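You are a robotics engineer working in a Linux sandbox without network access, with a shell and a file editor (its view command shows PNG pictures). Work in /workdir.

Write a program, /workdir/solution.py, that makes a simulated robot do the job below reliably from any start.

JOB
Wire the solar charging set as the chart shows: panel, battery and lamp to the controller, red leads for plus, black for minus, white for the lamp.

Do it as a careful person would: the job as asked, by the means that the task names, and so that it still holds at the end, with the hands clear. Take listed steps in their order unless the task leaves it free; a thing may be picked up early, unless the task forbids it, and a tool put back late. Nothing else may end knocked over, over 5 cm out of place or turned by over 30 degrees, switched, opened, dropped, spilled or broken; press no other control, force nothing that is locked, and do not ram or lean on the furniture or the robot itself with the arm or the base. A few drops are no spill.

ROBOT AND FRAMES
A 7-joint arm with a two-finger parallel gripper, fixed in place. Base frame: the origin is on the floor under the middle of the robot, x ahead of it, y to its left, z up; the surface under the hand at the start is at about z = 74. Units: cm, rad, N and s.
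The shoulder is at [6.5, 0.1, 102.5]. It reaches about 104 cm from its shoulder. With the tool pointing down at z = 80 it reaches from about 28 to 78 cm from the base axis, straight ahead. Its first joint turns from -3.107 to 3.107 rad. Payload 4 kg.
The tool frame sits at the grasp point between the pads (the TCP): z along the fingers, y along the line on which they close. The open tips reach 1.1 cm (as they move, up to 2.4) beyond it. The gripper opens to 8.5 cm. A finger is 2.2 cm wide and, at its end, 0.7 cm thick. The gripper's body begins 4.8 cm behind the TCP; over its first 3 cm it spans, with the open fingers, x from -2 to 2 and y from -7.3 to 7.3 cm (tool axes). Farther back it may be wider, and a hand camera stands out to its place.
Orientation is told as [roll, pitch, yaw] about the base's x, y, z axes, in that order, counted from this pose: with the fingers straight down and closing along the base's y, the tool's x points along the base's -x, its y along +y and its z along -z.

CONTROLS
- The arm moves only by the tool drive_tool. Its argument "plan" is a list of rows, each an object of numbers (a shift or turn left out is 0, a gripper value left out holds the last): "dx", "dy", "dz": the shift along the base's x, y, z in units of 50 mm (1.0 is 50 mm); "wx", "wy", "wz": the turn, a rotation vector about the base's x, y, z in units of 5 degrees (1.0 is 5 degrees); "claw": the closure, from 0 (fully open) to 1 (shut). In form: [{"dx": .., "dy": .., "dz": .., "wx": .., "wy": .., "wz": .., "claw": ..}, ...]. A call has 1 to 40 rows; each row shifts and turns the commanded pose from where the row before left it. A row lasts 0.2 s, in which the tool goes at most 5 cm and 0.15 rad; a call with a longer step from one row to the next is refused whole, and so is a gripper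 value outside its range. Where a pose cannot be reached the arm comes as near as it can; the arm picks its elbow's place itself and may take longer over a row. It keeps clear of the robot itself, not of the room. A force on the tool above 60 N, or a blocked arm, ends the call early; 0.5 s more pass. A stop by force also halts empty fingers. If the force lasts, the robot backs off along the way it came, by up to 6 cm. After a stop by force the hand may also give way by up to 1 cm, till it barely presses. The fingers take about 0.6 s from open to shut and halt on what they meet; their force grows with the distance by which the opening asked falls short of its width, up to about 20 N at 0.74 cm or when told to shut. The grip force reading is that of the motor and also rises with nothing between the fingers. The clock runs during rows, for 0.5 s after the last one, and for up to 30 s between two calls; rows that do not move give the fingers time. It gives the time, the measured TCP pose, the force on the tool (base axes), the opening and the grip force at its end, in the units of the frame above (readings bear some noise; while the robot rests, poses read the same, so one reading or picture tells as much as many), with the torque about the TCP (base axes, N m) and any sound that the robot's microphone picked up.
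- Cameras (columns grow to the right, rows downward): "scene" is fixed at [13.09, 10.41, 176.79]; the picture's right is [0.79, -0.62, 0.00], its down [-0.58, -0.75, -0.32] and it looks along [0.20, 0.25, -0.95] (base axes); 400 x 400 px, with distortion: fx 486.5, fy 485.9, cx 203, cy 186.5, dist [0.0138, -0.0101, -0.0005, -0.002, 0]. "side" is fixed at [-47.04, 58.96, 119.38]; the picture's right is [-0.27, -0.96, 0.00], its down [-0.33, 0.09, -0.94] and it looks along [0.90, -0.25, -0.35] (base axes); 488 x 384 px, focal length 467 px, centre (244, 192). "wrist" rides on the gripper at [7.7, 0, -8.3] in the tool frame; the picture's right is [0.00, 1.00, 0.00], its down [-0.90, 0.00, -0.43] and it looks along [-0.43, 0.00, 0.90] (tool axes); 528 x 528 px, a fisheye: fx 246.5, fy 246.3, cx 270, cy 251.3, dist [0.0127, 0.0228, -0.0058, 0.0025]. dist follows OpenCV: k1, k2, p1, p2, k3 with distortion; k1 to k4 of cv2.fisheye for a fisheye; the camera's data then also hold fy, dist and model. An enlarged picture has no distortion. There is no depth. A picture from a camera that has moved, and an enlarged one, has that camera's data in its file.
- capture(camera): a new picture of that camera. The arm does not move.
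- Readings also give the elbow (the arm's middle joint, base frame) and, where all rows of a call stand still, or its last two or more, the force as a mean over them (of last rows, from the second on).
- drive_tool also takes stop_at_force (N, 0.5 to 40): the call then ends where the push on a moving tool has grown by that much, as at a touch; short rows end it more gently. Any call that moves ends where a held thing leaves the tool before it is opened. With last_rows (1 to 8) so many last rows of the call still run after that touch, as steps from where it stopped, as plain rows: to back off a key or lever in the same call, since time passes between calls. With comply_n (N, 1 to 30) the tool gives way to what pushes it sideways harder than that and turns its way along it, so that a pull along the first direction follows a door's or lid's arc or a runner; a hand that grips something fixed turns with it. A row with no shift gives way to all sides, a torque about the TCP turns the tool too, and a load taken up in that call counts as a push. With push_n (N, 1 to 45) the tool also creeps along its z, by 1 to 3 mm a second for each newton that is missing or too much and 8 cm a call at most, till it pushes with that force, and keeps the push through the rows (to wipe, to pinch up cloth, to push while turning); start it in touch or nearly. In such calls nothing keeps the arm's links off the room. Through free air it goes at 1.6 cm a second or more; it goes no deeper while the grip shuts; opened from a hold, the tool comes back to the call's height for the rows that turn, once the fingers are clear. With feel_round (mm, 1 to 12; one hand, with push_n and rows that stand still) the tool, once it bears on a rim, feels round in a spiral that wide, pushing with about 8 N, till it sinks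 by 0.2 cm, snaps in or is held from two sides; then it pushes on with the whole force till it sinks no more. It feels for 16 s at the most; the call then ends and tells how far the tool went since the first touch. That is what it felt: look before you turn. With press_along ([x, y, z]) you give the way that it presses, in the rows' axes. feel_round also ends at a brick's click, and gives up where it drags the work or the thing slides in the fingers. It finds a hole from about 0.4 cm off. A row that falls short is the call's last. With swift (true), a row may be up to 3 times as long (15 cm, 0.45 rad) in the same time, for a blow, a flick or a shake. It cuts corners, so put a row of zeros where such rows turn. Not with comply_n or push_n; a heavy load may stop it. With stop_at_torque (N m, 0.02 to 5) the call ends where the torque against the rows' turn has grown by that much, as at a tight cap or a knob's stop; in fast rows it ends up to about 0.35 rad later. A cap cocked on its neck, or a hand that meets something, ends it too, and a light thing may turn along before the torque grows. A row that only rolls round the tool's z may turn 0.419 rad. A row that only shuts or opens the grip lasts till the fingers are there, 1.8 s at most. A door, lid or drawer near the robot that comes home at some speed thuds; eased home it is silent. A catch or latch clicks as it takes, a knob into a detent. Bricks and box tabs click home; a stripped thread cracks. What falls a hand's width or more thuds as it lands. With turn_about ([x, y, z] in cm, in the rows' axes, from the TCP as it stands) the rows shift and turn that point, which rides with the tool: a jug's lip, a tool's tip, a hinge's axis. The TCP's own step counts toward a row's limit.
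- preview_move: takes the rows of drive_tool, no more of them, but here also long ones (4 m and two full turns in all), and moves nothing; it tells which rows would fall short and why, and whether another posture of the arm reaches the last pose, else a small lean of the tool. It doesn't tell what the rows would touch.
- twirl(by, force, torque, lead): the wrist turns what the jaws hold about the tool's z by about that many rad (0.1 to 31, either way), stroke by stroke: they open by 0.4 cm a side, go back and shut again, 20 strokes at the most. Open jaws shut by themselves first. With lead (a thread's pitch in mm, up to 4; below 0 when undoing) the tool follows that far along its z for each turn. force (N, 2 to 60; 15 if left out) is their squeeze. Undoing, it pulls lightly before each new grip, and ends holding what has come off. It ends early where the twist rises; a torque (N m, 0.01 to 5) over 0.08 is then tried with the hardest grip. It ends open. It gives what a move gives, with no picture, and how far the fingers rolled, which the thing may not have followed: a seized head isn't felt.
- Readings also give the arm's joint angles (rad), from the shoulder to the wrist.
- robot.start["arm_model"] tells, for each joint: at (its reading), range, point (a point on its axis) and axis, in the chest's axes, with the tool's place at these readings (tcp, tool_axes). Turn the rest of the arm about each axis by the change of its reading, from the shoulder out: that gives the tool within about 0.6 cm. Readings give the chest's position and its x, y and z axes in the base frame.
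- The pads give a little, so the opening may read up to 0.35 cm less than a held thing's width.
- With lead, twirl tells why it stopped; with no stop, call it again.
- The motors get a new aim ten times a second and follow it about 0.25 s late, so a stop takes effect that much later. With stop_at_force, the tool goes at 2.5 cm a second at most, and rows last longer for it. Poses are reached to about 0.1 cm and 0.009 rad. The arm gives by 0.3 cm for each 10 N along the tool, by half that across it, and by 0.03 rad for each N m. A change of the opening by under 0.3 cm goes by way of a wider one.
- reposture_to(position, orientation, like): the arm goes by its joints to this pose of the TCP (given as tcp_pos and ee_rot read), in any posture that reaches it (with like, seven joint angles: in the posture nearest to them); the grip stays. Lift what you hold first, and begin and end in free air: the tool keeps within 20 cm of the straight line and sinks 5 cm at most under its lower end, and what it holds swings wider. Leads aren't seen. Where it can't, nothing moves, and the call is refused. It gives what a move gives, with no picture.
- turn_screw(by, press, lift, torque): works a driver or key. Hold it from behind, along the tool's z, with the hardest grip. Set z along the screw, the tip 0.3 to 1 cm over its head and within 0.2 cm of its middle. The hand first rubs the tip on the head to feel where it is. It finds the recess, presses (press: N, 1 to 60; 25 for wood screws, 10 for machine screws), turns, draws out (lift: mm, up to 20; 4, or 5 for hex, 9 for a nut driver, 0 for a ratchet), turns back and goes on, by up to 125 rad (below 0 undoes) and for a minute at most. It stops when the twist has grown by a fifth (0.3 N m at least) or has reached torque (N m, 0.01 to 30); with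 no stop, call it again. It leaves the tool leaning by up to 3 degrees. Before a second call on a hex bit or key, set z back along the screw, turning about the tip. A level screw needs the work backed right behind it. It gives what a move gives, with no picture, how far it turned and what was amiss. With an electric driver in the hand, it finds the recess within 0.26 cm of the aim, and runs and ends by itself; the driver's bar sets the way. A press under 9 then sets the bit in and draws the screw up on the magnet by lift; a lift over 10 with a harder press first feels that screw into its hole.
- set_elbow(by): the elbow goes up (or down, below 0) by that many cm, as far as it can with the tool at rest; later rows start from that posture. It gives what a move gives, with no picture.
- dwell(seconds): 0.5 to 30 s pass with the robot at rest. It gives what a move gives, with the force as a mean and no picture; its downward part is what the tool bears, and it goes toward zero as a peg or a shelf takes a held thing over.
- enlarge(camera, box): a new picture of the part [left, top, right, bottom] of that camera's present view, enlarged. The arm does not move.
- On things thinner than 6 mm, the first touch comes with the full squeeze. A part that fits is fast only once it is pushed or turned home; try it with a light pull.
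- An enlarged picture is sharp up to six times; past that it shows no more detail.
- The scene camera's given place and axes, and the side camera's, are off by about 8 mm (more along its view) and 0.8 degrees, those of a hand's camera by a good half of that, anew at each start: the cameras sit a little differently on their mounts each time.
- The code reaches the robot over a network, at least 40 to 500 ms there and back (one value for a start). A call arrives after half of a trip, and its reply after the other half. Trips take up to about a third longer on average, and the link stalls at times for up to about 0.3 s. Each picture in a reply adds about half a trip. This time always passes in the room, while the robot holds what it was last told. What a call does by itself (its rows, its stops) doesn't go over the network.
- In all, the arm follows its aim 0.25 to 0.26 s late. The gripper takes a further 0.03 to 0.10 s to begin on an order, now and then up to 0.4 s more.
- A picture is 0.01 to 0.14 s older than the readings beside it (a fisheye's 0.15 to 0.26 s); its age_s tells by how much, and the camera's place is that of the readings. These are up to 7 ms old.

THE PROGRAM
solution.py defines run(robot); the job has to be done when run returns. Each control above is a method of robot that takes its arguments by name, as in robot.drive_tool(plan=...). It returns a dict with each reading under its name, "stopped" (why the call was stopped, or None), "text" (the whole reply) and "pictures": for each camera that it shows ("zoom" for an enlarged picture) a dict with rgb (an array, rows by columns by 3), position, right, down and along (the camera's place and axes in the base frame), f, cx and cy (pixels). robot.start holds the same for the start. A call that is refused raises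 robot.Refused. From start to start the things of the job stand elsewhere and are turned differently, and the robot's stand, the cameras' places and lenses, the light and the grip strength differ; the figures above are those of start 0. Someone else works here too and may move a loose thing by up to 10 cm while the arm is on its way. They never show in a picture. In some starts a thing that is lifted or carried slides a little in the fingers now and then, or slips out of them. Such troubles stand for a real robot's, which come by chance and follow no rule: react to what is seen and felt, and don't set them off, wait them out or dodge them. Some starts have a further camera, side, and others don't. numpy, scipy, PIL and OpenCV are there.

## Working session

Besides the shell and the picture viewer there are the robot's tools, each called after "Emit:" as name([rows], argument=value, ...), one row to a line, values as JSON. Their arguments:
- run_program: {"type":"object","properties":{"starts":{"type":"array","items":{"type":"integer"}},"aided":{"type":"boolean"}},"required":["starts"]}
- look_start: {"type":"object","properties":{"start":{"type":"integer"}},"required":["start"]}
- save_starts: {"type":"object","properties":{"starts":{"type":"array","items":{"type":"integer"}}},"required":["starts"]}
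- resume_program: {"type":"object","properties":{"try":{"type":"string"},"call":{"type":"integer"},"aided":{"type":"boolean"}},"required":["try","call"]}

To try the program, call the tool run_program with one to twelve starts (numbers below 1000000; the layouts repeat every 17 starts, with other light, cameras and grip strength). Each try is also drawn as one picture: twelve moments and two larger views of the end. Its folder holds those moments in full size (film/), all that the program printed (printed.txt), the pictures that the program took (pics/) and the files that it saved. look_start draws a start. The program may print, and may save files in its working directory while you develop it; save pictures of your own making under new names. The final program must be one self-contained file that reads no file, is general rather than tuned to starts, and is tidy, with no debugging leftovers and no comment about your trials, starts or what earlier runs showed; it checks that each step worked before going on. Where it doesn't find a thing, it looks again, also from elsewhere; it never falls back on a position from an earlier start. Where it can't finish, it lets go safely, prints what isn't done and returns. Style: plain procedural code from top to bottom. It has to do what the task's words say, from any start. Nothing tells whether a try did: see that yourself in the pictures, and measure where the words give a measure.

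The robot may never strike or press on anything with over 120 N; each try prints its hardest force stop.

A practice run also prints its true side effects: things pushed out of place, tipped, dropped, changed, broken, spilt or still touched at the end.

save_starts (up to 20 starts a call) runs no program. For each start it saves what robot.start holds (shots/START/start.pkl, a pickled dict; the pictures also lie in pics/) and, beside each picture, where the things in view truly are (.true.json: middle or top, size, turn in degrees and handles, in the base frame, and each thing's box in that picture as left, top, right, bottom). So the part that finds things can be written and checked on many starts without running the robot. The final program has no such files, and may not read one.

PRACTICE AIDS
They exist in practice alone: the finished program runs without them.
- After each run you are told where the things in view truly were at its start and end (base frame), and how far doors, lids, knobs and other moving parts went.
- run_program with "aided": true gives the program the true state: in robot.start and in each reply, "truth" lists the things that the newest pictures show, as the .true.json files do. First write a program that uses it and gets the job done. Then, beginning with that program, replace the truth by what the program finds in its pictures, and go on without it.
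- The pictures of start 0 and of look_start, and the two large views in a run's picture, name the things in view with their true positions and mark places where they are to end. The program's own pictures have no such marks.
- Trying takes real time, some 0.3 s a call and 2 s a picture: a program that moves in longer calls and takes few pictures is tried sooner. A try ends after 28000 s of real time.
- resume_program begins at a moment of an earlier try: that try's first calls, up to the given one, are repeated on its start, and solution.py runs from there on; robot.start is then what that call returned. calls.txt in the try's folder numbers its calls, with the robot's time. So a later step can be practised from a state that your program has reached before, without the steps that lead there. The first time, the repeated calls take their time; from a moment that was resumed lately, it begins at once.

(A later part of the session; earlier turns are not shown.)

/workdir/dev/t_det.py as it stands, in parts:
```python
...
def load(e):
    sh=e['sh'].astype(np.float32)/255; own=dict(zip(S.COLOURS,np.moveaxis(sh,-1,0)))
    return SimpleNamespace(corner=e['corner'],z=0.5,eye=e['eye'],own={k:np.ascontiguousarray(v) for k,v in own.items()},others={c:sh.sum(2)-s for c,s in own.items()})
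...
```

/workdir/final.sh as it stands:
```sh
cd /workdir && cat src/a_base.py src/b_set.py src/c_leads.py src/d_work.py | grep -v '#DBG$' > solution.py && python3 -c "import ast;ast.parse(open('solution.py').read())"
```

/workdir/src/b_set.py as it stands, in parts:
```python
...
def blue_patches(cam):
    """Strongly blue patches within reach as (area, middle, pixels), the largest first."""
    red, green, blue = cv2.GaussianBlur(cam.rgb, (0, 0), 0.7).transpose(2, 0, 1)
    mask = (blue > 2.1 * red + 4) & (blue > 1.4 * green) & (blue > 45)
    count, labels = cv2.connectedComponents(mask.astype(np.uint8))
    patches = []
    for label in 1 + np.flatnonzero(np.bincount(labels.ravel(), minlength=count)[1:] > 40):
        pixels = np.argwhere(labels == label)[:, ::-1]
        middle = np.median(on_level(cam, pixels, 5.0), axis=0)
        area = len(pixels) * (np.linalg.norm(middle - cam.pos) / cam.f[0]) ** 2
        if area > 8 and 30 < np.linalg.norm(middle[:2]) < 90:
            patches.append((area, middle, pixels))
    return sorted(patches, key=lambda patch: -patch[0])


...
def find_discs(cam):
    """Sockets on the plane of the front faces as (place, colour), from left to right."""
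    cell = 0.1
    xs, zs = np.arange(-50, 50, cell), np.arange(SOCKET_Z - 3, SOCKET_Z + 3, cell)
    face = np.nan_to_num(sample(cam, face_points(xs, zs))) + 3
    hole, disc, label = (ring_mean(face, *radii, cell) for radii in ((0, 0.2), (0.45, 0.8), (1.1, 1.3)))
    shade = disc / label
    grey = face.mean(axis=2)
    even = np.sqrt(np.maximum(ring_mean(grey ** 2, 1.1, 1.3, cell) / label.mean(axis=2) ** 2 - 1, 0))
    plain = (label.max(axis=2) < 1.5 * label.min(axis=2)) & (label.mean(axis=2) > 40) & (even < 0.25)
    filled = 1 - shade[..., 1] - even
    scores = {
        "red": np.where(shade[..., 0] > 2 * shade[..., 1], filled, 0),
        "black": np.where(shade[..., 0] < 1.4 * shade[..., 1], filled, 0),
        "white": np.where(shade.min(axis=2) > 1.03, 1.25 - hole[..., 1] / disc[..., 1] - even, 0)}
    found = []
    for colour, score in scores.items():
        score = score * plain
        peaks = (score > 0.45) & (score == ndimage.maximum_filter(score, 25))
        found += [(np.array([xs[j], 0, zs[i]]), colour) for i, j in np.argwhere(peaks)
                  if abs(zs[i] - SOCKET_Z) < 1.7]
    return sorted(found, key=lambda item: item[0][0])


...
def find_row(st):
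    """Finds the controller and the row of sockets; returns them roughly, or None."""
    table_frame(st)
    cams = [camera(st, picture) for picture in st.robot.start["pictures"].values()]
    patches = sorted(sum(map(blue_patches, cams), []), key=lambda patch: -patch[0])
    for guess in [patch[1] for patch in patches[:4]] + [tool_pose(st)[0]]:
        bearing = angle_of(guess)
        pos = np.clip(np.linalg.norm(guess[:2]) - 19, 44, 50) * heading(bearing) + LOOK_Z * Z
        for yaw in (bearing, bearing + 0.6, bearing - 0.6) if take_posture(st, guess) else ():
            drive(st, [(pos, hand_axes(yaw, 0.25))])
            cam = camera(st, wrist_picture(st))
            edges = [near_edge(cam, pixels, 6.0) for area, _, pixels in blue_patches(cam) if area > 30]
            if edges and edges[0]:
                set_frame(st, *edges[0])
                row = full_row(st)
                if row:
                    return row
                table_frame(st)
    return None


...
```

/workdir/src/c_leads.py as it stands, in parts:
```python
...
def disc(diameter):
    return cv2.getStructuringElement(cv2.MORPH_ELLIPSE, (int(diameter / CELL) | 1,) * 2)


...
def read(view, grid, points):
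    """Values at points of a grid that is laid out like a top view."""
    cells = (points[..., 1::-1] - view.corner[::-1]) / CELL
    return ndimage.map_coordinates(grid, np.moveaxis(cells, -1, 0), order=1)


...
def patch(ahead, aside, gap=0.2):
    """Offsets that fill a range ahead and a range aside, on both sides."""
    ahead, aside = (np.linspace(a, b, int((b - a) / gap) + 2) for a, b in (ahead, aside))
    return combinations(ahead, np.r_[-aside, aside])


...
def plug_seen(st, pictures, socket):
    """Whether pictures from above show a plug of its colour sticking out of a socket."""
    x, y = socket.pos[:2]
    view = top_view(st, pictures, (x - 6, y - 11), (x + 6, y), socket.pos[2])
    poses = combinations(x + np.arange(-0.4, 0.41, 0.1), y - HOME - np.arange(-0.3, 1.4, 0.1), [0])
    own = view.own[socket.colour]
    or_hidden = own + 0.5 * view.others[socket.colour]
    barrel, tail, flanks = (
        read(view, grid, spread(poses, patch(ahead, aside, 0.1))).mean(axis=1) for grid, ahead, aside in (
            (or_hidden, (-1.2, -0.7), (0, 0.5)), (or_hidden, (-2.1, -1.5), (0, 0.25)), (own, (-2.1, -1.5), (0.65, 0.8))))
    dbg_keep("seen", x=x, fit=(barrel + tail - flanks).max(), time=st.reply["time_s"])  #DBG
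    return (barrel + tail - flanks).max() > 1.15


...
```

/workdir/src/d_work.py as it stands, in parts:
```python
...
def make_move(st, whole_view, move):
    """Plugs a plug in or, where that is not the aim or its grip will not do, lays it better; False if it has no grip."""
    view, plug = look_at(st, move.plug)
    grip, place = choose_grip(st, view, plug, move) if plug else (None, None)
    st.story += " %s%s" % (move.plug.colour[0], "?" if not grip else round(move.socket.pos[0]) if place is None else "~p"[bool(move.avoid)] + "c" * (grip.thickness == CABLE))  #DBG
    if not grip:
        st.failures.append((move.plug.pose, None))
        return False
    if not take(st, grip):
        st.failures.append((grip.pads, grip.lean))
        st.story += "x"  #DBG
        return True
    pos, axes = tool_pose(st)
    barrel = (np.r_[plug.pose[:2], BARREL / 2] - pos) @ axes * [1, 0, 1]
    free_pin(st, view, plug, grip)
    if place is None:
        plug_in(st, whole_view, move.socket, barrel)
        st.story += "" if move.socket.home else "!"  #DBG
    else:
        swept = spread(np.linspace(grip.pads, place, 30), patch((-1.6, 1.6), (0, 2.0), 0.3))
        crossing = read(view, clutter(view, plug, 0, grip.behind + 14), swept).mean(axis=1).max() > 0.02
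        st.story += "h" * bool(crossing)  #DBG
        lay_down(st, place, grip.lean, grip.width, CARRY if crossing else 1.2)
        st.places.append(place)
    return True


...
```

View /workdir/runs/025_start219/film.png

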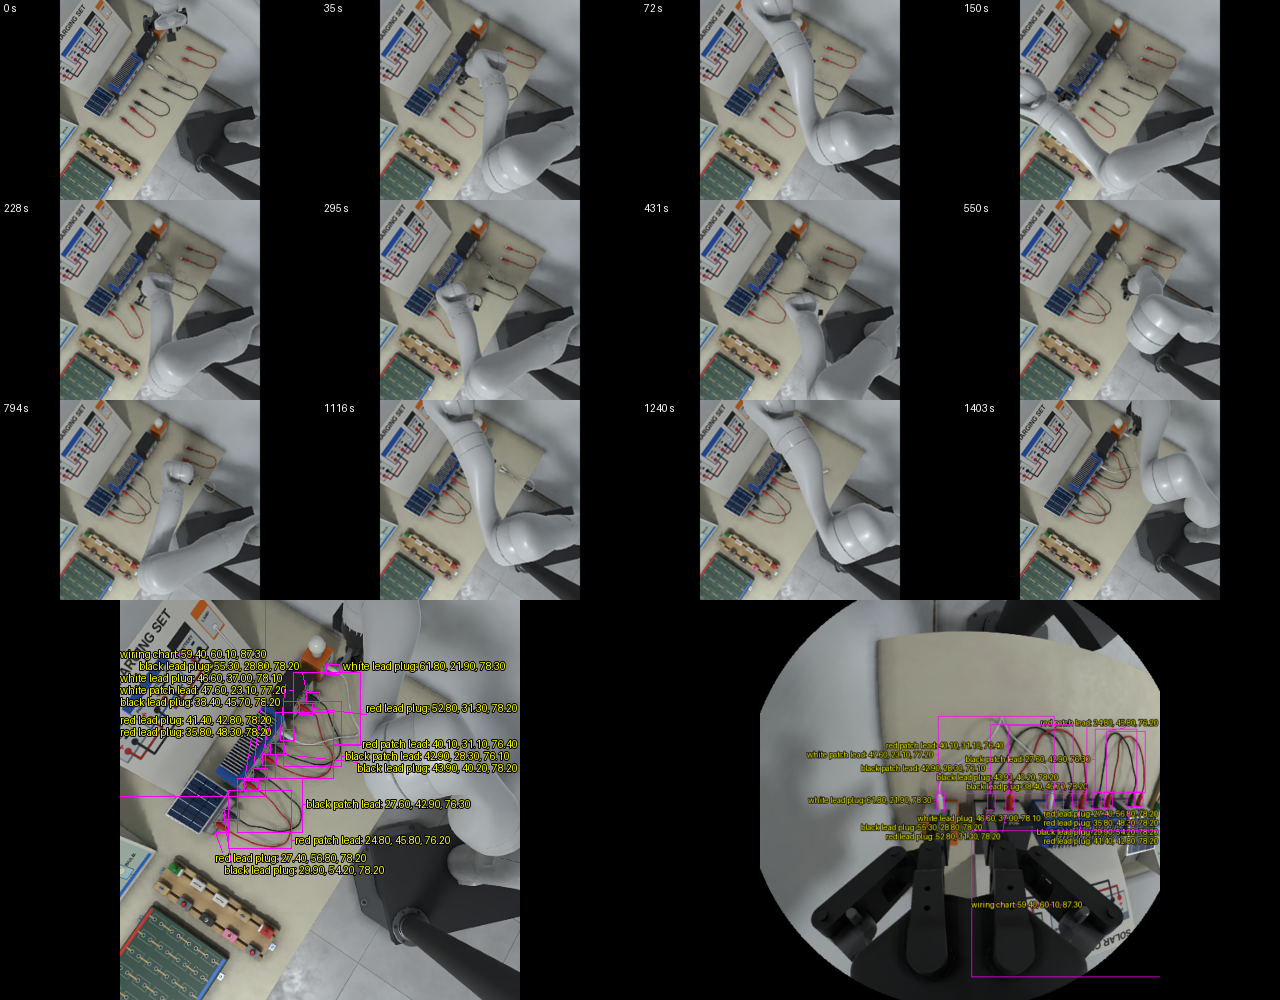

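```bash
cd /workdir; python3 - <<'EOF'
import glob,json,cv2,numpy as np
ims=[]
for f in sorted(glob.glob('shots/*/pics/*side*.true.json')):
    T=json.load(open(f)); T=T if isinstance(T,list) else T.get('things',T)
    for t in T:
        if 'chart' in t['name']:
            b=t['box']; im=cv2.imread(f.replace('.true.json','.png'))
            l,tp,r,bt=[int(v) for v in b]
            c=im[max(tp-4,0):bt+40,max(l-4,0):r+4]
            ims.append(((r-l)*(bt-tp),f,c))
ims.sort(key=lambda x:-x[0]); print([(a,f) for a,f,_ in ims[:6]],len(ims))
out=[cv2.resize(c,(640,480),interpolation=cv2.INTER_CUBIC) for _,_,c in ims[:4]]
cv2.imwrite('view/a.png',np.vstack([np.hstack(out[:2]),np.hstack(out[2:4])]))
EOF
ls view | head -30
```

```text
[(35525, 'shots/17/pics/000_side.true.json'), (26082, 'shots/15/pics/000_side.true.json'), (16770, 'shots/23/pics/000_side.true.json'), (13734, 'shots/27/pics/000_side.true.json'), (12190, 'shots/19/pics/000_side.true.json')] 5
a.png
b.png
sc0.png
sc1.png
sc2.png
```

View /workdir/view/a.png

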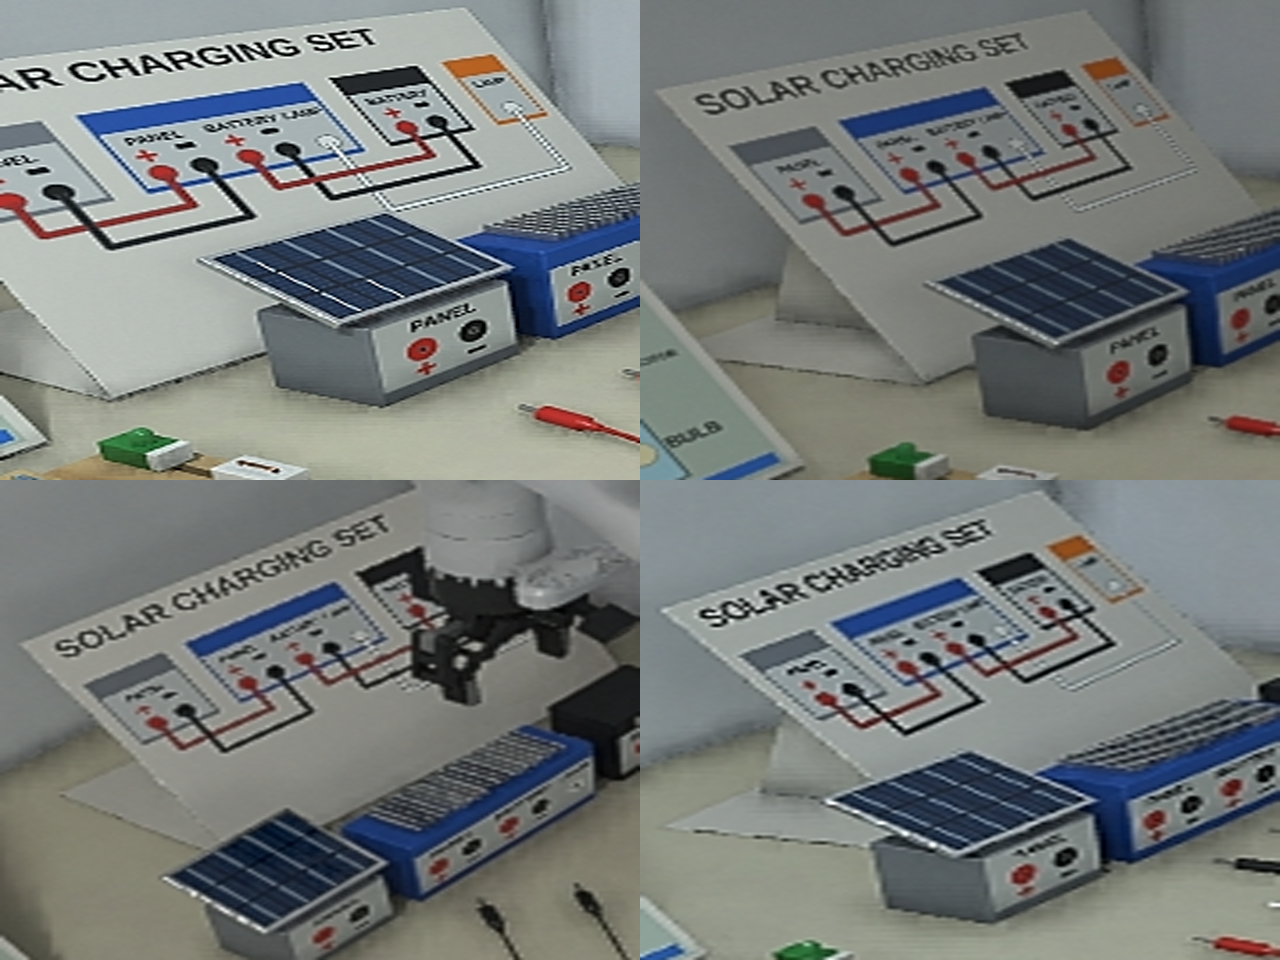

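```bash
cd /workdir; sed -n '682p;1137p' solution.py; python3 - <<'EOF'
def edit(p,pairs):
    s=open(p).read()
    for a,b in pairs:
        assert s.count(a)>=1,a
        s=s.replace(a,b)
    open(p,'w').write(s)
edit('src/b_set.py',[
 ('key=lambda patch: -patch[0]','key=lambda found: -found[0]'),
 ('[patch[1] for patch in patches[:4]]','[middle for _, middle, _ in patches[:4]]'),
 ('hole, disc, label = (','hole, ring, label = ('),
 ('shade = disc / label','shade = ring / label'),
 ('hole[..., 1] / disc[..., 1]','hole[..., 1] / ring[..., 1]'),
])
edit('src/c_leads.py',[
 ('''(or_hidden, (-1.2, -0.7), (0, 0.5)), (or_hidden, (-2.1, -1.5), (0, 0.25)), (own, (-2.1, -1.5), (0.65, 0.8))))''',
  '''(or_hidden, (-1.2, -0.7), (0, 0.5)),
            (or_hidden, (-2.1, -1.5), (0, 0.25)),
            (own, (-2.1, -1.5), (0.65, 0.8))))''')])
edit('src/d_work.py',[
 ('''"""Plugs a plug in or, where that is not the aim or its grip will not do, lays it better; False if it has no grip."""''',
  '''"""Plugs a plug in or, where that is not the aim or its grip will not do, lays it better; False if no grip."""''')])
EOF
sh final.sh; awk 'length>120{print FILENAME": "FNR": "length}' solution.py; cp solution.py dev/solution_final1.py
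```

```text
            (or_hidden, (-1.2, -0.7), (0, 0.5)), (or_hidden, (-2.1, -1.5), (0, 0.25)), (own, (-2.1, -1.5), (0.65, 0.8))))
    """Plugs a plug in or, where that is not the aim or its grip will not do, lays it better; False if it has no grip."""
```

Emit:
run_program(starts=[340,341,342,343,344,345,346,348,349,351,352,355])

```text
start 340: the program ran to its end; ended at 902 s after 281 calls; force stops 0; side effects: none; picture: runs/027_start340/film.png
truly, at the start (base frame, cm): red patch lead middle [11.8, 46.9, 74.3]; red lead plug middle [17.9, 55.7, 74.6], turned -53.0 degrees; red lead plug middle [21.9, 50.3, 74.6], turned -53.0 degrees; black patch lead middle [25.7, 33.3, 74.3]; black lead plug middle [32.2, 41.8, 74.6], turned -56.0 degrees; black lead plug middle [36.0, 36.2, 74.6], turned -56.0 degrees; white patch lead middle [28.9, 28.8, 74.3]; white lead plug middle [34.6, 39.2, 74.6], turned -45.0 degrees; white lead plug middle [39.3, 34.4, 74.6], turned -45.0 degrees; black patch lead middle [39.5, 19.4, 74.4]; black lead plug middle [42.0, 29.7, 74.6], turned -31.0 degrees; black lead plug middle [47.7, 26.3, 74.6], turned -35.0 degrees; red patch lead middle [46.3, 16.9, 74.3]; red lead plug middle [53.8, 24.6, 74.6], turned -62.0 degrees; red lead plug middle [56.8, 18.5, 74.6], turned -63.0 degrees
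truly, at the end (base frame, cm): red patch lead middle [21.2, 49.3, 76.2]; red lead plug middle [23.8, 60.3, 78.2], turned -45.0 degrees; red lead plug middle [32.3, 51.8, 78.2], turned -45.0 degrees; black patch lead middle [24.0, 46.6, 76.2]; black lead plug middle [26.4, 57.8, 78.2], turned -45.0 degrees; black lead plug middle [34.9, 49.3, 78.2], turned -45.0 degrees; white patch lead middle [43.9, 25.8, 76.2]; white lead plug middle [43.1, 40.5, 78.3], turned -43.0 degrees; white lead plug middle [58.2, 25.4, 78.2], turned -45.0 degrees; black patch lead middle [39.6, 31.5, 76.2]; black lead plug middle [40.4, 43.8, 78.2], turned -45.0 degrees; black lead plug middle [51.8, 32.3, 78.2], turned -45.0 degrees; red patch lead middle [36.8, 34.2, 76.3]; red lead plug middle [37.8, 46.3, 78.2], turned -45.0 degrees; red lead plug middle [49.3, 34.9, 78.2], turned -45.0 degrees
Done: panel, battery and lamp are wired to the controller.

start 341: the program ran to its end; ended at 1014 s after 337 calls; force stops 0; side effects: none; picture: runs/027_start341/film.png
truly, at the start (base frame, cm): red patch lead middle [19.4, 51.9, 74.3]; red lead plug middle [24.0, 61.5, 74.6], turned -44.0 degrees; red lead plug middle [28.9, 56.8, 74.6], turned -44.0 degrees; black patch lead middle [36.3, 39.2, 74.3]; black lead plug middle [36.4, 49.9, 74.6], turned -19.0 degrees; black lead plug middle [42.8, 47.7, 74.6], turned -19.0 degrees; white patch lead middle [42.5, 30.5, 74.3]; white lead plug middle [45.1, 42.1, 74.6], turned -29.0 degrees; white lead plug middle [51.0, 38.8, 74.6], turned -29.0 degrees; black patch lead middle [48.6, 22.4, 74.3]; black lead plug middle [53.3, 32.0, 74.6], turned -45.0 degrees; black lead plug middle [58.1, 27.3, 74.6],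 turned -45.0 degrees; red patch lead middle [53.2, 12.0, 74.3]; red lead plug middle [59.1, 20.8, 74.6], turned -52.0 degrees; red lead plug middle [63.3, 15.4, 74.6], turned -52.0 degrees; red lamp block middle [8.1, 57.7, 76.3], turned -45.0 degrees
truly, at the end (base frame, cm): red patch lead middle [31.9, 52.7, 76.3]; red lead plug middle [34.4, 63.9, 78.2], turned -45.0 degrees; red lead plug middle [42.9, 55.4, 78.2], turned -45.0 degrees; black patch lead middle [34.4, 50.2, 76.2]; black lead plug middle [37.0, 61.3, 78.2], turned -45.0 degrees; black lead plug middle [45.5, 52.8, 78.2], turned -45.0 degrees; white patch lead middle [54.2, 29.6, 76.1]; white lead plug middle [53.7, 44.1, 78.1], turned -45.0 degrees; white lead plug middle [68.8, 29.0, 78.2], turned -45.0 degrees; black patch lead middle [50.2, 35.1, 76.2]; black lead plug middle [51.0, 47.3, 78.2], turned -45.0 degrees; black lead plug middle [62.4, 35.9, 78.2], turned -45.0 degrees; red patch lead middle [47.3, 38.0, 76.3]; red lead plug middle [48.4, 49.8, 78.2], turned -45.0 degrees; red lead plug middle [59.9, 38.4, 78.2], turned -45.0 degrees; wiring chart middle [63.3, 64.6, 87.3], turned -46.0 degrees
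Done: panel, battery and lamp are wired to the controller.

start 342: the program ran to its end; ended at 1043 s after 313 calls; force stops 0; side effects: none; picture: runs/027_start342/film.png
truly, at the start (base frame, cm): red patch lead middle [19.4, 50.8, 74.3]; red lead plug middle [23.1, 60.9, 74.6], turned -39.0 degrees; red lead plug middle [28.4, 56.6, 74.6], turned -39.0 degrees; black patch lead middle [24.4, 40.6, 74.3]; black lead plug middle [31.9, 48.3, 74.6], turned -63.0 degrees; black lead plug middle [35.0, 42.2, 74.6], turned -63.0 degrees; white patch lead middle [39.3, 28.3, 74.3]; white lead plug middle [40.9, 40.0, 74.6], turned -24.0 degrees; white lead plug middle [47.1, 37.2, 74.6], turned -24.0 degrees; black patch lead middle [43.4, 19.8, 74.3]; black lead plug middle [48.7, 29.1, 74.6], turned -48.0 degrees; black lead plug middle [53.2, 24.0, 74.6], turned -49.0 degrees; red patch lead middle [42.1, 8.8, 74.3]; red lead plug middle [44.6, 19.3, 74.6], turned -32.0 degrees; red lead plug middle [50.3, 15.6, 74.6], turned -32.0 degrees; red lamp block middle [4.5, 54.2, 76.3], turned -45.0 degrees
truly, at the end (base frame, cm): red patch lead middle [28.3, 49.2, 76.3]; red lead plug middle [30.9, 60.3, 78.2], turned -45.0 degrees; red lead plug middle [39.4, 51.8, 78.2], turned -45.0 degrees; black patch lead middle [30.8, 46.8, 76.2]; black lead plug middle [33.4, 57.8, 78.2], turned -45.0 degrees; black lead plug middle [41.9, 49.3, 78.2], turned -45.0 degrees; white patch lead middle [50.6, 26.0, 76.1]; white lead plug middle [50.2, 40.5, 78.1], turned -45.0 degrees; white lead plug middle [65.3, 25.4, 78.2], turned -45.0 degrees; black patch lead middle [46.7, 31.5, 76.2]; black lead plug middle [47.5, 43.7, 78.2], turned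 -45.0 degrees; black lead plug middle [58.9, 32.3, 78.2], turned -45.0 degrees; red patch lead middle [43.6, 35.3, 76.5]; red lead plug middle [44.9, 46.3, 78.2], turned -45.0 degrees; red lead plug middle [56.3, 34.9, 78.2], turned -45.0 degrees; wiring chart middle [65.3, 56.8, 87.3], turned -40.0 degrees
Done: panel, battery and lamp are wired to the controller.

start 343: the program ran to its end; ended at 955 s after 308 calls; force stops 0; side effects: none; picture: runs/027_start343/film.png
truly, at the start (base frame, cm): red patch lead middle [20.3, 37.9, 74.3]; red lead plug middle [27.6, 45.8, 74.6], turned -61.0 degrees; red lead plug middle [30.9, 39.8, 74.6], turned -61.0 degrees; black patch lead middle [37.2, 26.6, 74.3]; black lead plug middle [37.1, 37.2, 74.6], turned -18.0 degrees; black lead plug middle [43.6, 35.1, 74.6], turned -18.0 degrees; white patch lead middle [39.8, 14.4, 74.3]; white lead plug middle [42.6, 25.9, 74.6], turned -31.0 degrees; white lead plug middle [48.5, 22.4, 74.6], turned -31.0 degrees; black patch lead middle [54.4, 5.8, 74.3]; black lead plug middle [52.2, 16.3, 74.6], turned -7.0 degrees; black lead plug middle [58.9, 15.5, 74.6], turned -7.0 degrees; red patch lead middle [51.7, -1.0, 74.4]; red lead plug middle [55.5, 8.8, 74.6], turned -37.0 degrees; red lead plug middle [60.8, 4.7, 74.6], turned -40.0 degrees; red lamp block middle [8.1, 43.6, 76.3], turned -45.0 degrees
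truly, at the end (base frame, cm): red patch lead middle [31.7, 38.8, 76.2]; red lead plug middle [34.4, 49.7, 78.2], turned -45.0 degrees; red lead plug middle [42.9, 41.2, 78.2], turned -45.0 degrees; black patch lead middle [34.5, 36.0, 76.3]; black lead plug middle [37.0, 47.2, 78.2], turned -45.0 degrees; black lead plug middle [45.5, 38.7, 78.2], turned -45.0 degrees; white patch lead middle [54.1, 15.5, 76.1]; white lead plug middle [53.7, 30.0, 78.1], turned -45.0 degrees; white lead plug middle [68.9, 14.8, 78.2], turned -45.0 degrees; black patch lead middle [50.1, 21.0, 76.1]; black lead plug middle [51.0, 33.2, 78.2], turned -45.0 degrees; black lead plug middle [62.4, 21.7, 78.2], turned -45.0 degrees; red patch lead middle [47.6, 23.4, 76.3]; red lead plug middle [48.4, 35.7, 78.2], turned -45.0 degrees; red lead plug middle [59.9, 24.2, 78.2], turned -45.0 degrees; wiring chart middle [72.5, 45.7, 87.3], turned -39.0 degrees
Done: panel, battery and lamp are wired to the controller.

start 344: the program ran to its end; ended at 1217 s after 410 calls; force stops 0; side effects: none; picture: runs/027_start344/film.png
truly, at the start (base frame, cm): red patch lead middle [21.9, 57.4, 74.3]; red lead plug middle [27.3, 66.6, 74.6], turned -49.0 degrees; red lead plug middle [31.8, 61.5, 74.6], turned -49.0 degrees; black patch lead middle [26.4, 43.6, 74.3]; black lead plug middle [34.6, 50.5, 74.6], turned -69.0 degrees; black lead plug middle [37.0, 44.2, 74.6], turned -69.0 degrees; white patch lead middle [38.4, 28.9, 74.3]; white lead plug middle [41.2, 40.4, 74.6], turned -31.0 degrees; white lead plug middle [47.1, 36.9, 74.6], turned -31.0 degrees; black patch lead middle [47.5, 20.3, 74.4]; black lead plug middle [51.6, 30.2, 74.6], turned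 -40.0 degrees; black lead plug middle [56.7, 25.5, 74.6], turned -43.0 degrees; red patch lead middle [51.3, 14.1, 74.4]; red lead plug middle [59.3, 20.8, 74.6], turned -69.0 degrees; red lead plug middle [61.9, 15.6, 74.6], turned -64.0 degrees
truly, at the end (base frame, cm): red patch lead middle [31.9, 52.7, 76.3]; red lead plug middle [34.4, 63.8, 78.2], turned -45.0 degrees; red lead plug middle [42.9, 55.4, 78.2], turned -45.0 degrees; black patch lead middle [34.3, 50.4, 76.2]; black lead plug middle [37.0, 61.3, 78.2], turned -45.0 degrees; black lead plug middle [45.5, 52.8, 78.2], turned -45.0 degrees; white patch lead middle [54.3, 29.4, 75.9]; white lead plug middle [53.7, 44.1, 78.1], turned -45.0 degrees; white lead plug middle [68.8, 28.9, 78.1], turned -45.0 degrees; black patch lead middle [49.7, 35.7, 76.1]; black lead plug middle [51.0, 47.3, 78.2], turned -45.0 degrees; black lead plug middle [62.4, 35.8, 78.2], turned -45.0 degrees; red patch lead middle [48.2, 37.3, 76.2]; red lead plug middle [48.4, 49.8, 78.2], turned -45.0 degrees; red lead plug middle [59.9, 38.4, 78.2], turned -45.0 degrees; wiring chart middle [62.3, 67.5, 87.3], turned -45.0 degrees
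Done: panel, battery and lamp are wired to the controller.

start 345: the program ran to its end; ended at 895 s after 286 calls; force stops 0; side effects: none; picture: runs/027_start345/film.png
truly, at the start (base frame, cm): red patch lead middle [16.3, 57.0, 74.3]; red lead plug middle [25.3, 62.9, 74.6], turned -76.0 degrees; red lead plug middle [26.9, 56.2, 74.6], turned -76.0 degrees; black patch lead middle [27.3, 48.6, 74.3]; black lead plug middle [34.8, 56.2, 74.6], turned -63.0 degrees; black lead plug middle [37.9, 50.2, 74.6], turned -63.0 degrees; white patch lead middle [36.8, 33.7, 74.3]; white lead plug middle [46.8, 40.0, 74.6], turned -75.0 degrees; white lead plug middle [48.6, 33.4, 74.6], turned -75.0 degrees; black patch lead middle [51.9, 26.5, 74.3]; black lead plug middle [57.5, 35.6, 74.6], turned -50.0 degrees; black lead plug middle [61.9, 30.3, 74.6], turned -50.0 degrees; red patch lead middle [53.8, 13.5, 74.3]; red lead plug middle [59.8, 22.4, 74.6], turned -53.0 degrees; red lead plug middle [64.0, 16.9, 74.6], turned -53.0 degrees; red lamp block middle [8.1, 57.7, 76.3], turned -45.0 degrees
truly, at the end (base frame, cm): red patch lead middle [31.9, 52.7, 76.3]; red lead plug middle [34.4, 63.8, 78.2], turned -45.0 degrees; red lead plug middle [42.9, 55.4, 78.2], turned -45.0 degrees; black patch lead middle [34.3, 50.3, 76.2]; black lead plug middle [37.0, 61.3, 78.2], turned -45.0 degrees; black lead plug middle [45.5, 52.8, 78.2], turned -45.0 degrees; white patch lead middle [54.1, 29.6, 76.0]; white lead plug middle [53.7, 44.1, 78.1], turned -46.0 degrees; white lead plug middle [68.8, 29.0, 78.2], turned -45.0 degrees; black patch lead middle [50.2, 35.1, 76.1]; black lead plug middle [51.0, 47.3, 78.2], turned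 -45.0 degrees; black lead plug middle [62.4, 35.8, 78.2], turned -45.0 degrees; red patch lead middle [47.4, 37.9, 76.3]; red lead plug middle [48.4, 49.8, 78.2], turned -45.0 degrees; red lead plug middle [59.9, 38.4, 78.2], turned -45.0 degrees
Done: panel, battery and lamp are wired to the controller.

start 346: the program ran to its end; ended at 998 s after 312 calls; force stops 0; side effects: none; picture: runs/027_start346/film.png
truly, at the start (base frame, cm): red patch lead middle [35.1, 14.4, 74.3]; red lead plug middle [45.6, 16.5, 74.6], turned -97.0 degrees; red lead plug middle [44.8, 9.7, 74.6], turned -97.0 degrees; black patch lead middle [40.1, 3.7, 74.3]; black lead plug middle [50.3, 0.4, 74.6], turned -127.0 degrees; black lead plug middle [46.2, -5.1, 74.6], turned -127.0 degrees; white patch lead middle [32.7, -19.5, 74.3]; white lead plug middle [39.2, -9.6, 74.6], turned -50.0 degrees; white lead plug middle [43.6, -14.8, 74.6], turned -50.0 degrees; black patch lead middle [39.1, -29.8, 74.3]; black lead plug middle [47.0, -22.6, 74.6], turned -66.0 degrees; black lead plug middle [49.8, -28.8, 74.6], turned -66.0 degrees; red patch lead middle [33.6, -40.4, 74.3]; red lead plug middle [42.6, -34.6, 74.6], turned -75.0 degrees; red lead plug middle [44.3, -41.2, 74.6], turned -75.0 degrees; wiring chart middle [77.4, -18.0, 87.3], turned -94.0 degrees
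truly, at the end (base frame, cm): red patch lead middle [44.8, 4.7, 76.3]; red lead plug middle [54.5, 10.8, 78.2], turned -90.0 degrees; red lead plug middle [54.5, -1.2, 78.2], turned -90.0 degrees; black patch lead middle [44.8, 1.3, 76.2]; black lead plug middle [54.5, 7.2, 78.2], turned -90.0 degrees; black lead plug middle [54.5, -4.8, 78.2], turned -90.0 degrees; white patch lead middle [44.3, -27.9, 76.2]; white lead plug middle [54.2, -16.8, 78.3], turned -89.0 degrees; white lead plug middle [54.2, -38.2, 78.2], turned -90.0 degrees; black patch lead middle [45.3, -20.7, 76.2]; black lead plug middle [54.5, -12.6, 78.2], turned -90.0 degrees; black lead plug middle [54.5, -28.8, 78.2], turned -90.0 degrees; red patch lead middle [45.3, -16.8, 76.3]; red lead plug middle [54.5, -9.0, 78.2], turned -90.0 degrees; red lead plug middle [54.5, -25.2, 78.2], turned -90.0 degrees; wiring chart middle [77.4, -18.0, 87.3], turned -94.0 degrees
Done: panel, battery and lamp are wired to the controller.

start 348: the program ran to its end; ended at 1218 s after 401 calls; force stops 0; side effects: none; picture: runs/027_start348/film.png
truly, at the start (base frame, cm): red patch lead middle [36.4, 19.7, 74.3]; red lead plug middle [46.5, 23.2, 74.6], turned -89.0 degrees; red lead plug middle [46.6, 16.4, 74.6], turned -89.0 degrees; black patch lead middle [41.3, 4.1, 74.3]; black lead plug middle [49.4, 11.1, 74.6], turned -68.0 degrees; black lead plug middle [52.0, 4.8, 74.6], turned -68.0 degrees; white patch lead middle [33.5, -10.4, 74.2]; white lead plug middle [43.1, -3.8, 74.6], turned -70.0 degrees; white lead plug middle [45.5, -10.2, 74.6], turned -70.0 degrees; black patch lead middle [31.3, -21.4, 74.3]; black lead plug middle [38.3, -13.3, 74.6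], turned -60.0 degrees; black lead plug middle [41.8, -19.1, 74.6], turned -59.0 degrees; red patch lead middle [41.0, -21.9, 74.3]; red lead plug middle [50.1, -15.4, 74.6], turned -99.0 degrees; red lead plug middle [49.1, -22.1, 74.6], turned -99.0 degrees; link block middle [44.5, 35.1, 75.9], turned -90.0 degrees
truly, at the end (base frame, cm): red patch lead middle [44.8, 14.9, 76.4]; red lead plug middle [54.5, 20.8, 78.2], turned -90.0 degrees; red lead plug middle [54.5, 8.8, 78.2], turned -90.0 degrees; black patch lead middle [44.8, 11.1, 76.2]; black lead plug middle [54.5, 17.2, 78.2], turned -90.0 degrees; black lead plug middle [54.5, 5.2, 78.2], turned -90.0 degrees; white patch lead middle [44.2, -17.1, 76.0]; white lead plug middle [54.1, -6.8, 78.1], turned -90.0 degrees; white lead plug middle [54.2, -28.2, 78.1], turned -90.0 degrees; black patch lead middle [45.3, -10.9, 76.1]; black lead plug middle [54.5, -2.6, 78.2], turned -90.0 degrees; black lead plug middle [54.5, -18.8, 78.2], turned -90.0 degrees; red patch lead middle [46.3, -9.2, 76.3]; red lead plug middle [54.5, 1.0, 78.2], turned -90.0 degrees; red lead plug middle [54.5, -15.2, 78.2], turned -90.0 degrees; wiring chart middle [76.4, -10.2, 87.3], turned -91.0 degrees
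Done: panel, battery and lamp are wired to the controller.

start 349: the program ran to its end; ended at 1227 s after 375 calls; force stops 0; side effects: none; picture: runs/027_start349/film.png
truly, at the start (base frame, cm): red patch lead middle [14.6, 45.7, 74.3]; red lead plug middle [19.1, 55.5, 74.6], turned -43.0 degrees; red lead plug middle [24.0, 50.8, 74.6], turned -43.0 degrees; black patch lead middle [23.8, 37.8, 74.3]; black lead plug middle [27.6, 47.8, 74.6], turned -39.0 degrees; black lead plug middle [32.8, 43.5, 74.6], turned -39.0 degrees; white patch lead middle [36.7, 31.2, 74.5]; white lead plug middle [41.1, 42.0, 74.6], turned -40.0 degrees; white lead plug middle [46.3, 37.6, 74.6], turned -40.0 degrees; black patch lead middle [29.7, 26.5, 74.3]; black lead plug middle [36.0, 35.1, 74.6], turned -55.0 degrees; black lead plug middle [39.9, 29.6, 74.6], turned -55.0 degrees; red patch lead middle [42.4, 21.6, 74.3]; red lead plug middle [48.2, 30.6, 74.6], turned -51.0 degrees; red lead plug middle [52.4, 25.3, 74.6], turned -51.0 degrees; red lamp block middle [1.0, 57.7, 76.3], turned -45.0 degrees
truly, at the end (base frame, cm): red patch lead middle [24.5, 53.1, 76.2]; red lead plug middle [27.4, 63.9, 78.2], turned -45.0 degrees; red lead plug middle [35.8, 55.4, 78.2], turned -45.0 degrees; black patch lead middle [27.3, 50.4, 76.3]; black lead plug middle [29.9, 61.3, 78.2], turned -45.0 degrees; black lead plug middle [38.4, 52.8, 78.2], turned -45.0 degrees; white patch lead middle [47.2, 29.6, 76.0]; white lead plug middle [46.6, 44.1, 78.2], turned -45.0 degrees; white lead plug middle [61.8, 29.0, 78.2], turned -45.0 degrees; black patch lead middle [42.8, 35.5, 76.2]; black lead plug middle [43.9, 47.3, 78.2], turned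 -45.0 degrees; black lead plug middle [55.4, 35.9, 78.2], turned -45.0 degrees; red patch lead middle [40.4, 37.8, 76.3]; red lead plug middle [41.4, 49.8, 78.2], turned -45.0 degrees; red lead plug middle [52.8, 38.4, 78.2], turned -45.0 degrees
Done: panel, battery and lamp are wired to the controller.

start 351: the program ran to its end; ended at 946 s after 289 calls; force stops 0; side effects: none; picture: runs/027_start351/film.png
truly, at the start (base frame, cm): red patch lead middle [4.9, 51.5, 74.3]; red lead plug middle [12.1, 59.3, 74.6], turned -61.0 degrees; red lead plug middle [15.4, 53.3, 74.6], turned -61.0 degrees; black patch lead middle [15.6, 46.9, 74.3]; black lead plug middle [23.8, 53.8, 74.6], turned -68.0 degrees; black lead plug middle [26.3, 47.5, 74.6], turned -68.0 degrees; white patch lead middle [27.0, 30.1, 74.3]; white lead plug middle [29.7, 41.6, 74.6], turned -30.0 degrees; white lead plug middle [35.6, 38.2, 74.6], turned -30.0 degrees; black patch lead middle [35.4, 26.9, 74.3]; black lead plug middle [40.8, 36.2, 74.6], turned -49.0 degrees; black lead plug middle [45.2, 31.0, 74.6], turned -49.0 degrees; red patch lead middle [40.9, 11.6, 74.3]; red lead plug middle [41.4, 22.3, 74.6], turned -21.0 degrees; red lead plug middle [47.8, 19.9, 74.6], turned -21.0 degrees
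truly, at the end (base frame, cm): red patch lead middle [17.6, 52.9, 76.4]; red lead plug middle [20.3, 63.8, 78.2], turned -45.0 degrees; red lead plug middle [28.8, 55.4, 78.2], turned -45.0 degrees; black patch lead middle [20.3, 50.2, 76.2]; black lead plug middle [22.8, 61.3, 78.2], turned -45.0 degrees; black lead plug middle [31.3, 52.8, 78.2], turned -45.0 degrees; white patch lead middle [40.0, 29.6, 76.1]; white lead plug middle [39.6, 44.1, 78.2], turned -45.0 degrees; white lead plug middle [54.7, 29.0, 78.2], turned -45.0 degrees; black patch lead middle [36.1, 35.1, 76.2]; black lead plug middle [36.8, 47.3, 78.2], turned -45.0 degrees; black lead plug middle [48.3, 35.8, 78.2], turned -45.0 degrees; red patch lead middle [33.2, 37.9, 76.4]; red lead plug middle [34.3, 49.8, 78.2], turned -45.0 degrees; red lead plug middle [45.7, 38.4, 78.2], turned -45.0 degrees
Done: panel, battery and lamp are wired to the controller.

start 352: the program ran to its end; ended at 959 s after 297 calls; force stops 0; side effects: none; picture: runs/027_start352/film.png
truly, at the start (base frame, cm): red patch lead middle [20.9, 42.7, 74.4]; red lead plug middle [24.1, 52.8, 74.6], turned -38.0 degrees; red lead plug middle [29.7, 48.8, 74.6], turned -38.0 degrees; black patch lead middle [24.3, 43.8, 74.3]; black lead plug middle [29.4, 53.2, 74.6], turned -46.0 degrees; black lead plug middle [34.0, 48.2, 74.6], turned -46.0 degrees; white patch lead middle [39.0, 24.8, 74.3]; white lead plug middle [39.6, 36.6, 74.6], turned -19.0 degrees; white lead plug middle [46.0, 34.3, 74.6], turned -18.0 degrees; black patch lead middle [43.5, 14.3, 74.3]; black lead plug middle [41.7, 25.6, 74.6], turned -1.0 degrees; black lead plug middle [48.3, 22.9, 74.6], turned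 -8.0 degrees; red patch lead middle [46.3, 18.7, 74.7]; red lead plug middle [53.6, 22.5, 74.7], turned 135.0 degrees; red lead plug middle [57.2, 19.0, 74.6], turned 84.0 degrees; red lamp block middle [4.5, 54.2, 76.3], turned -45.0 degrees
truly, at the end (base frame, cm): red patch lead middle [28.3, 49.2, 76.3]; red lead plug middle [30.9, 60.3, 78.2], turned -45.0 degrees; red lead plug middle [39.4, 51.8, 78.2], turned -45.0 degrees; black patch lead middle [30.8, 46.8, 76.2]; black lead plug middle [33.4, 57.8, 78.2], turned -45.0 degrees; black lead plug middle [41.9, 49.3, 78.2], turned -45.0 degrees; white patch lead middle [50.7, 26.0, 76.2]; white lead plug middle [50.2, 40.6, 78.2], turned -45.0 degrees; white lead plug middle [65.3, 25.4, 78.2], turned -46.0 degrees; black patch lead middle [47.8, 34.9, 76.7]; black lead plug middle [47.4, 43.8, 78.2], turned -45.0 degrees; black lead plug middle [58.9, 32.3, 78.2], turned -46.0 degrees; red patch lead middle [45.8, 34.1, 76.6]; red lead plug middle [44.9, 46.3, 78.2], turned -44.0 degrees; red lead plug middle [56.4, 34.8, 78.2], turned -44.0 degrees; wiring chart middle [70.7, 52.4, 87.3], turned -43.0 degrees
Done: panel, battery and lamp are wired to the controller.

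start 355: the program ran to its end; ended at 1085 s after 343 calls; force stops 0; side effects: none; picture: runs/027_start355/film.png
truly, at the start (base frame, cm): red patch lead middle [17.5, 42.7, 74.3]; red lead plug middle [23.0, 51.9, 74.6], turned -50.0 degrees; red lead plug middle [27.4, 46.7, 74.6], turned -50.0 degrees; black patch lead middle [25.9, 33.9, 74.3]; black lead plug middle [29.9, 43.8, 74.6], turned -41.0 degrees; black lead plug middle [35.1, 39.4, 74.6], turned -41.0 degrees; white patch lead middle [40.7, 23.2, 74.3]; white lead plug middle [47.0, 33.2, 74.6], turned -49.0 degrees; white lead plug middle [51.5, 28.0, 74.6], turned -49.0 degrees; black patch lead middle [30.7, 18.1, 74.4]; black lead plug middle [33.9, 28.4, 74.6], turned -36.0 degrees; black lead plug middle [39.4, 24.4, 74.6], turned -37.0 degrees; red patch lead middle [45.0, 4.4, 74.3]; red lead plug middle [47.6, 14.7, 74.6], turned -33.0 degrees; red lead plug middle [53.3, 11.1, 74.6], turned -33.0 degrees; wiring chart middle [59.4, 60.1, 87.3], turned -42.0 degrees
truly, at the end (base frame, cm): red patch lead middle [24.7, 45.8, 76.2]; red lead plug middle [27.4, 56.8, 78.2], turned -45.0 degrees; red lead plug middle [35.8, 48.3, 78.2], turned -45.0 degrees; black patch lead middle [27.4, 43.1, 76.3]; black lead plug middle [29.9, 54.2, 78.2], turned -45.0 degrees; black lead plug middle [38.4, 45.7, 78.2], turned -45.0 degrees; white patch lead middle [48.1, 22.1, 75.9]; white lead plug middle [46.6, 37.0, 78.1], turned -45.0 degrees; white lead plug middle [61.7, 21.9, 78.1], turned -44.0 degrees; black patch lead middle [43.0, 28.2, 76.1]; black lead plug middle [43.9, 40.2, 78.2], turned -45.0 degrees; black lead plug middle [55.4, 28.8, 78.2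], turned -45.0 degrees; red patch lead middle [43.0, 31.7, 77.6]; red lead plug middle [41.4, 42.8, 78.2], turned -45.0 degrees; red lead plug middle [52.8, 31.3, 78.2], turned -45.0 degrees; wiring chart middle [59.4, 60.1, 87.3], turned -42.0 degrees
Done: panel, battery and lamp are wired to the controller.
```

```bash
cd /workdir; ls runs/027_start344; head -c 1500 runs/027_start344/calls.txt; echo; for d in runs/027_*; do echo $d $(grep -c -i "thud" $d/calls.txt) $(grep -c -i "left the\|leaves\|slip" $d/calls.txt); done
```

```text
calls.txt
film
film.png
pics
printed.txt
solution.py
1 2.7 s reposture_to
2 5.3 s reposture_to
3 8.0 s reposture_to
4 10.6 s reposture_to
5 13.3 s reposture_to
6 15.9 s reposture_to
7 18.8 s reposture_to
8 21.5 s reposture_to
9 23.9 s reposture_to
10 26.5 s reposture_to
11 29.2 s reposture_to
12 30.6 s drive_tool
13 30.8 s capture
14 33.2 s drive_tool
15 33.3 s enlarge
16 36.2 s drive_tool
17 36.3 s enlarge
18 39.1 s drive_tool
19 39.3 s enlarge
20 42.8 s drive_tool
21 42.9 s enlarge
22 46.4 s drive_tool
23 46.5 s enlarge
24 49.8 s drive_tool
25 49.9 s enlarge
26 54.2 s drive_tool
27 54.3 s enlarge
28 57.6 s drive_tool
29 57.8 s enlarge
30 61.0 s drive_tool
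31 61.2 s enlarge
32 75.7 s drive_tool
33 75.8 s enlarge
34 76.0 s enlarge
35 76.3 s enlarge
36 98.3 s drive_tool
37 98.5 s enlarge
38 99.6 s preview_move
39 101.1 s drive_tool
40 108.3 s drive_tool
41 109.6 s drive_tool
42 112.0 s drive_tool
43 113.8 s drive_tool
44 115.0 s drive_tool
45 116.3 s drive_tool
46 124.3 s drive_tool
47 127.8 s drive_tool
48 130.2 s drive_tool
49 131.4 s drive_tool
50 132.7 s drive_tool
51 133.9 s drive_tool
52 135.1 s drive_tool
53 137.8 s drive_tool
54 139.5 s drive_tool
55 141.3 s drive_tool
56 143.0 s drive_tool
57 157.6 s drive_tool
58 157.7 s enlarge
59 157.9 s enlarge
60 158.2 s enlarge
61 175.7 s drive_tool
62 175.8 s enlarge
63 177.0 s preview_move
64 178.1 s drive_tool
65 185.2 s drive_tool
66 186.5 s drive_tool
67 188.9 s drive_tool
68 190.8 s drive_tool
69 192.1 s drive_tool
70 193.3 s drive_tool
71 202.0 s drive_tool
72 203.0 s drive
runs/027_start340 0 0
runs/027_start341 0 0
runs/027_start342 0 0
runs/027_start343 0 0
runs/027_start344 0 0
runs/027_start345 0 0
runs/027_start346 0 0
runs/027_start348 0 0
runs/027_start349 0 0
runs/027_start351 0 0
runs/027_start352 0 0
runs/027_start355 0 0
```

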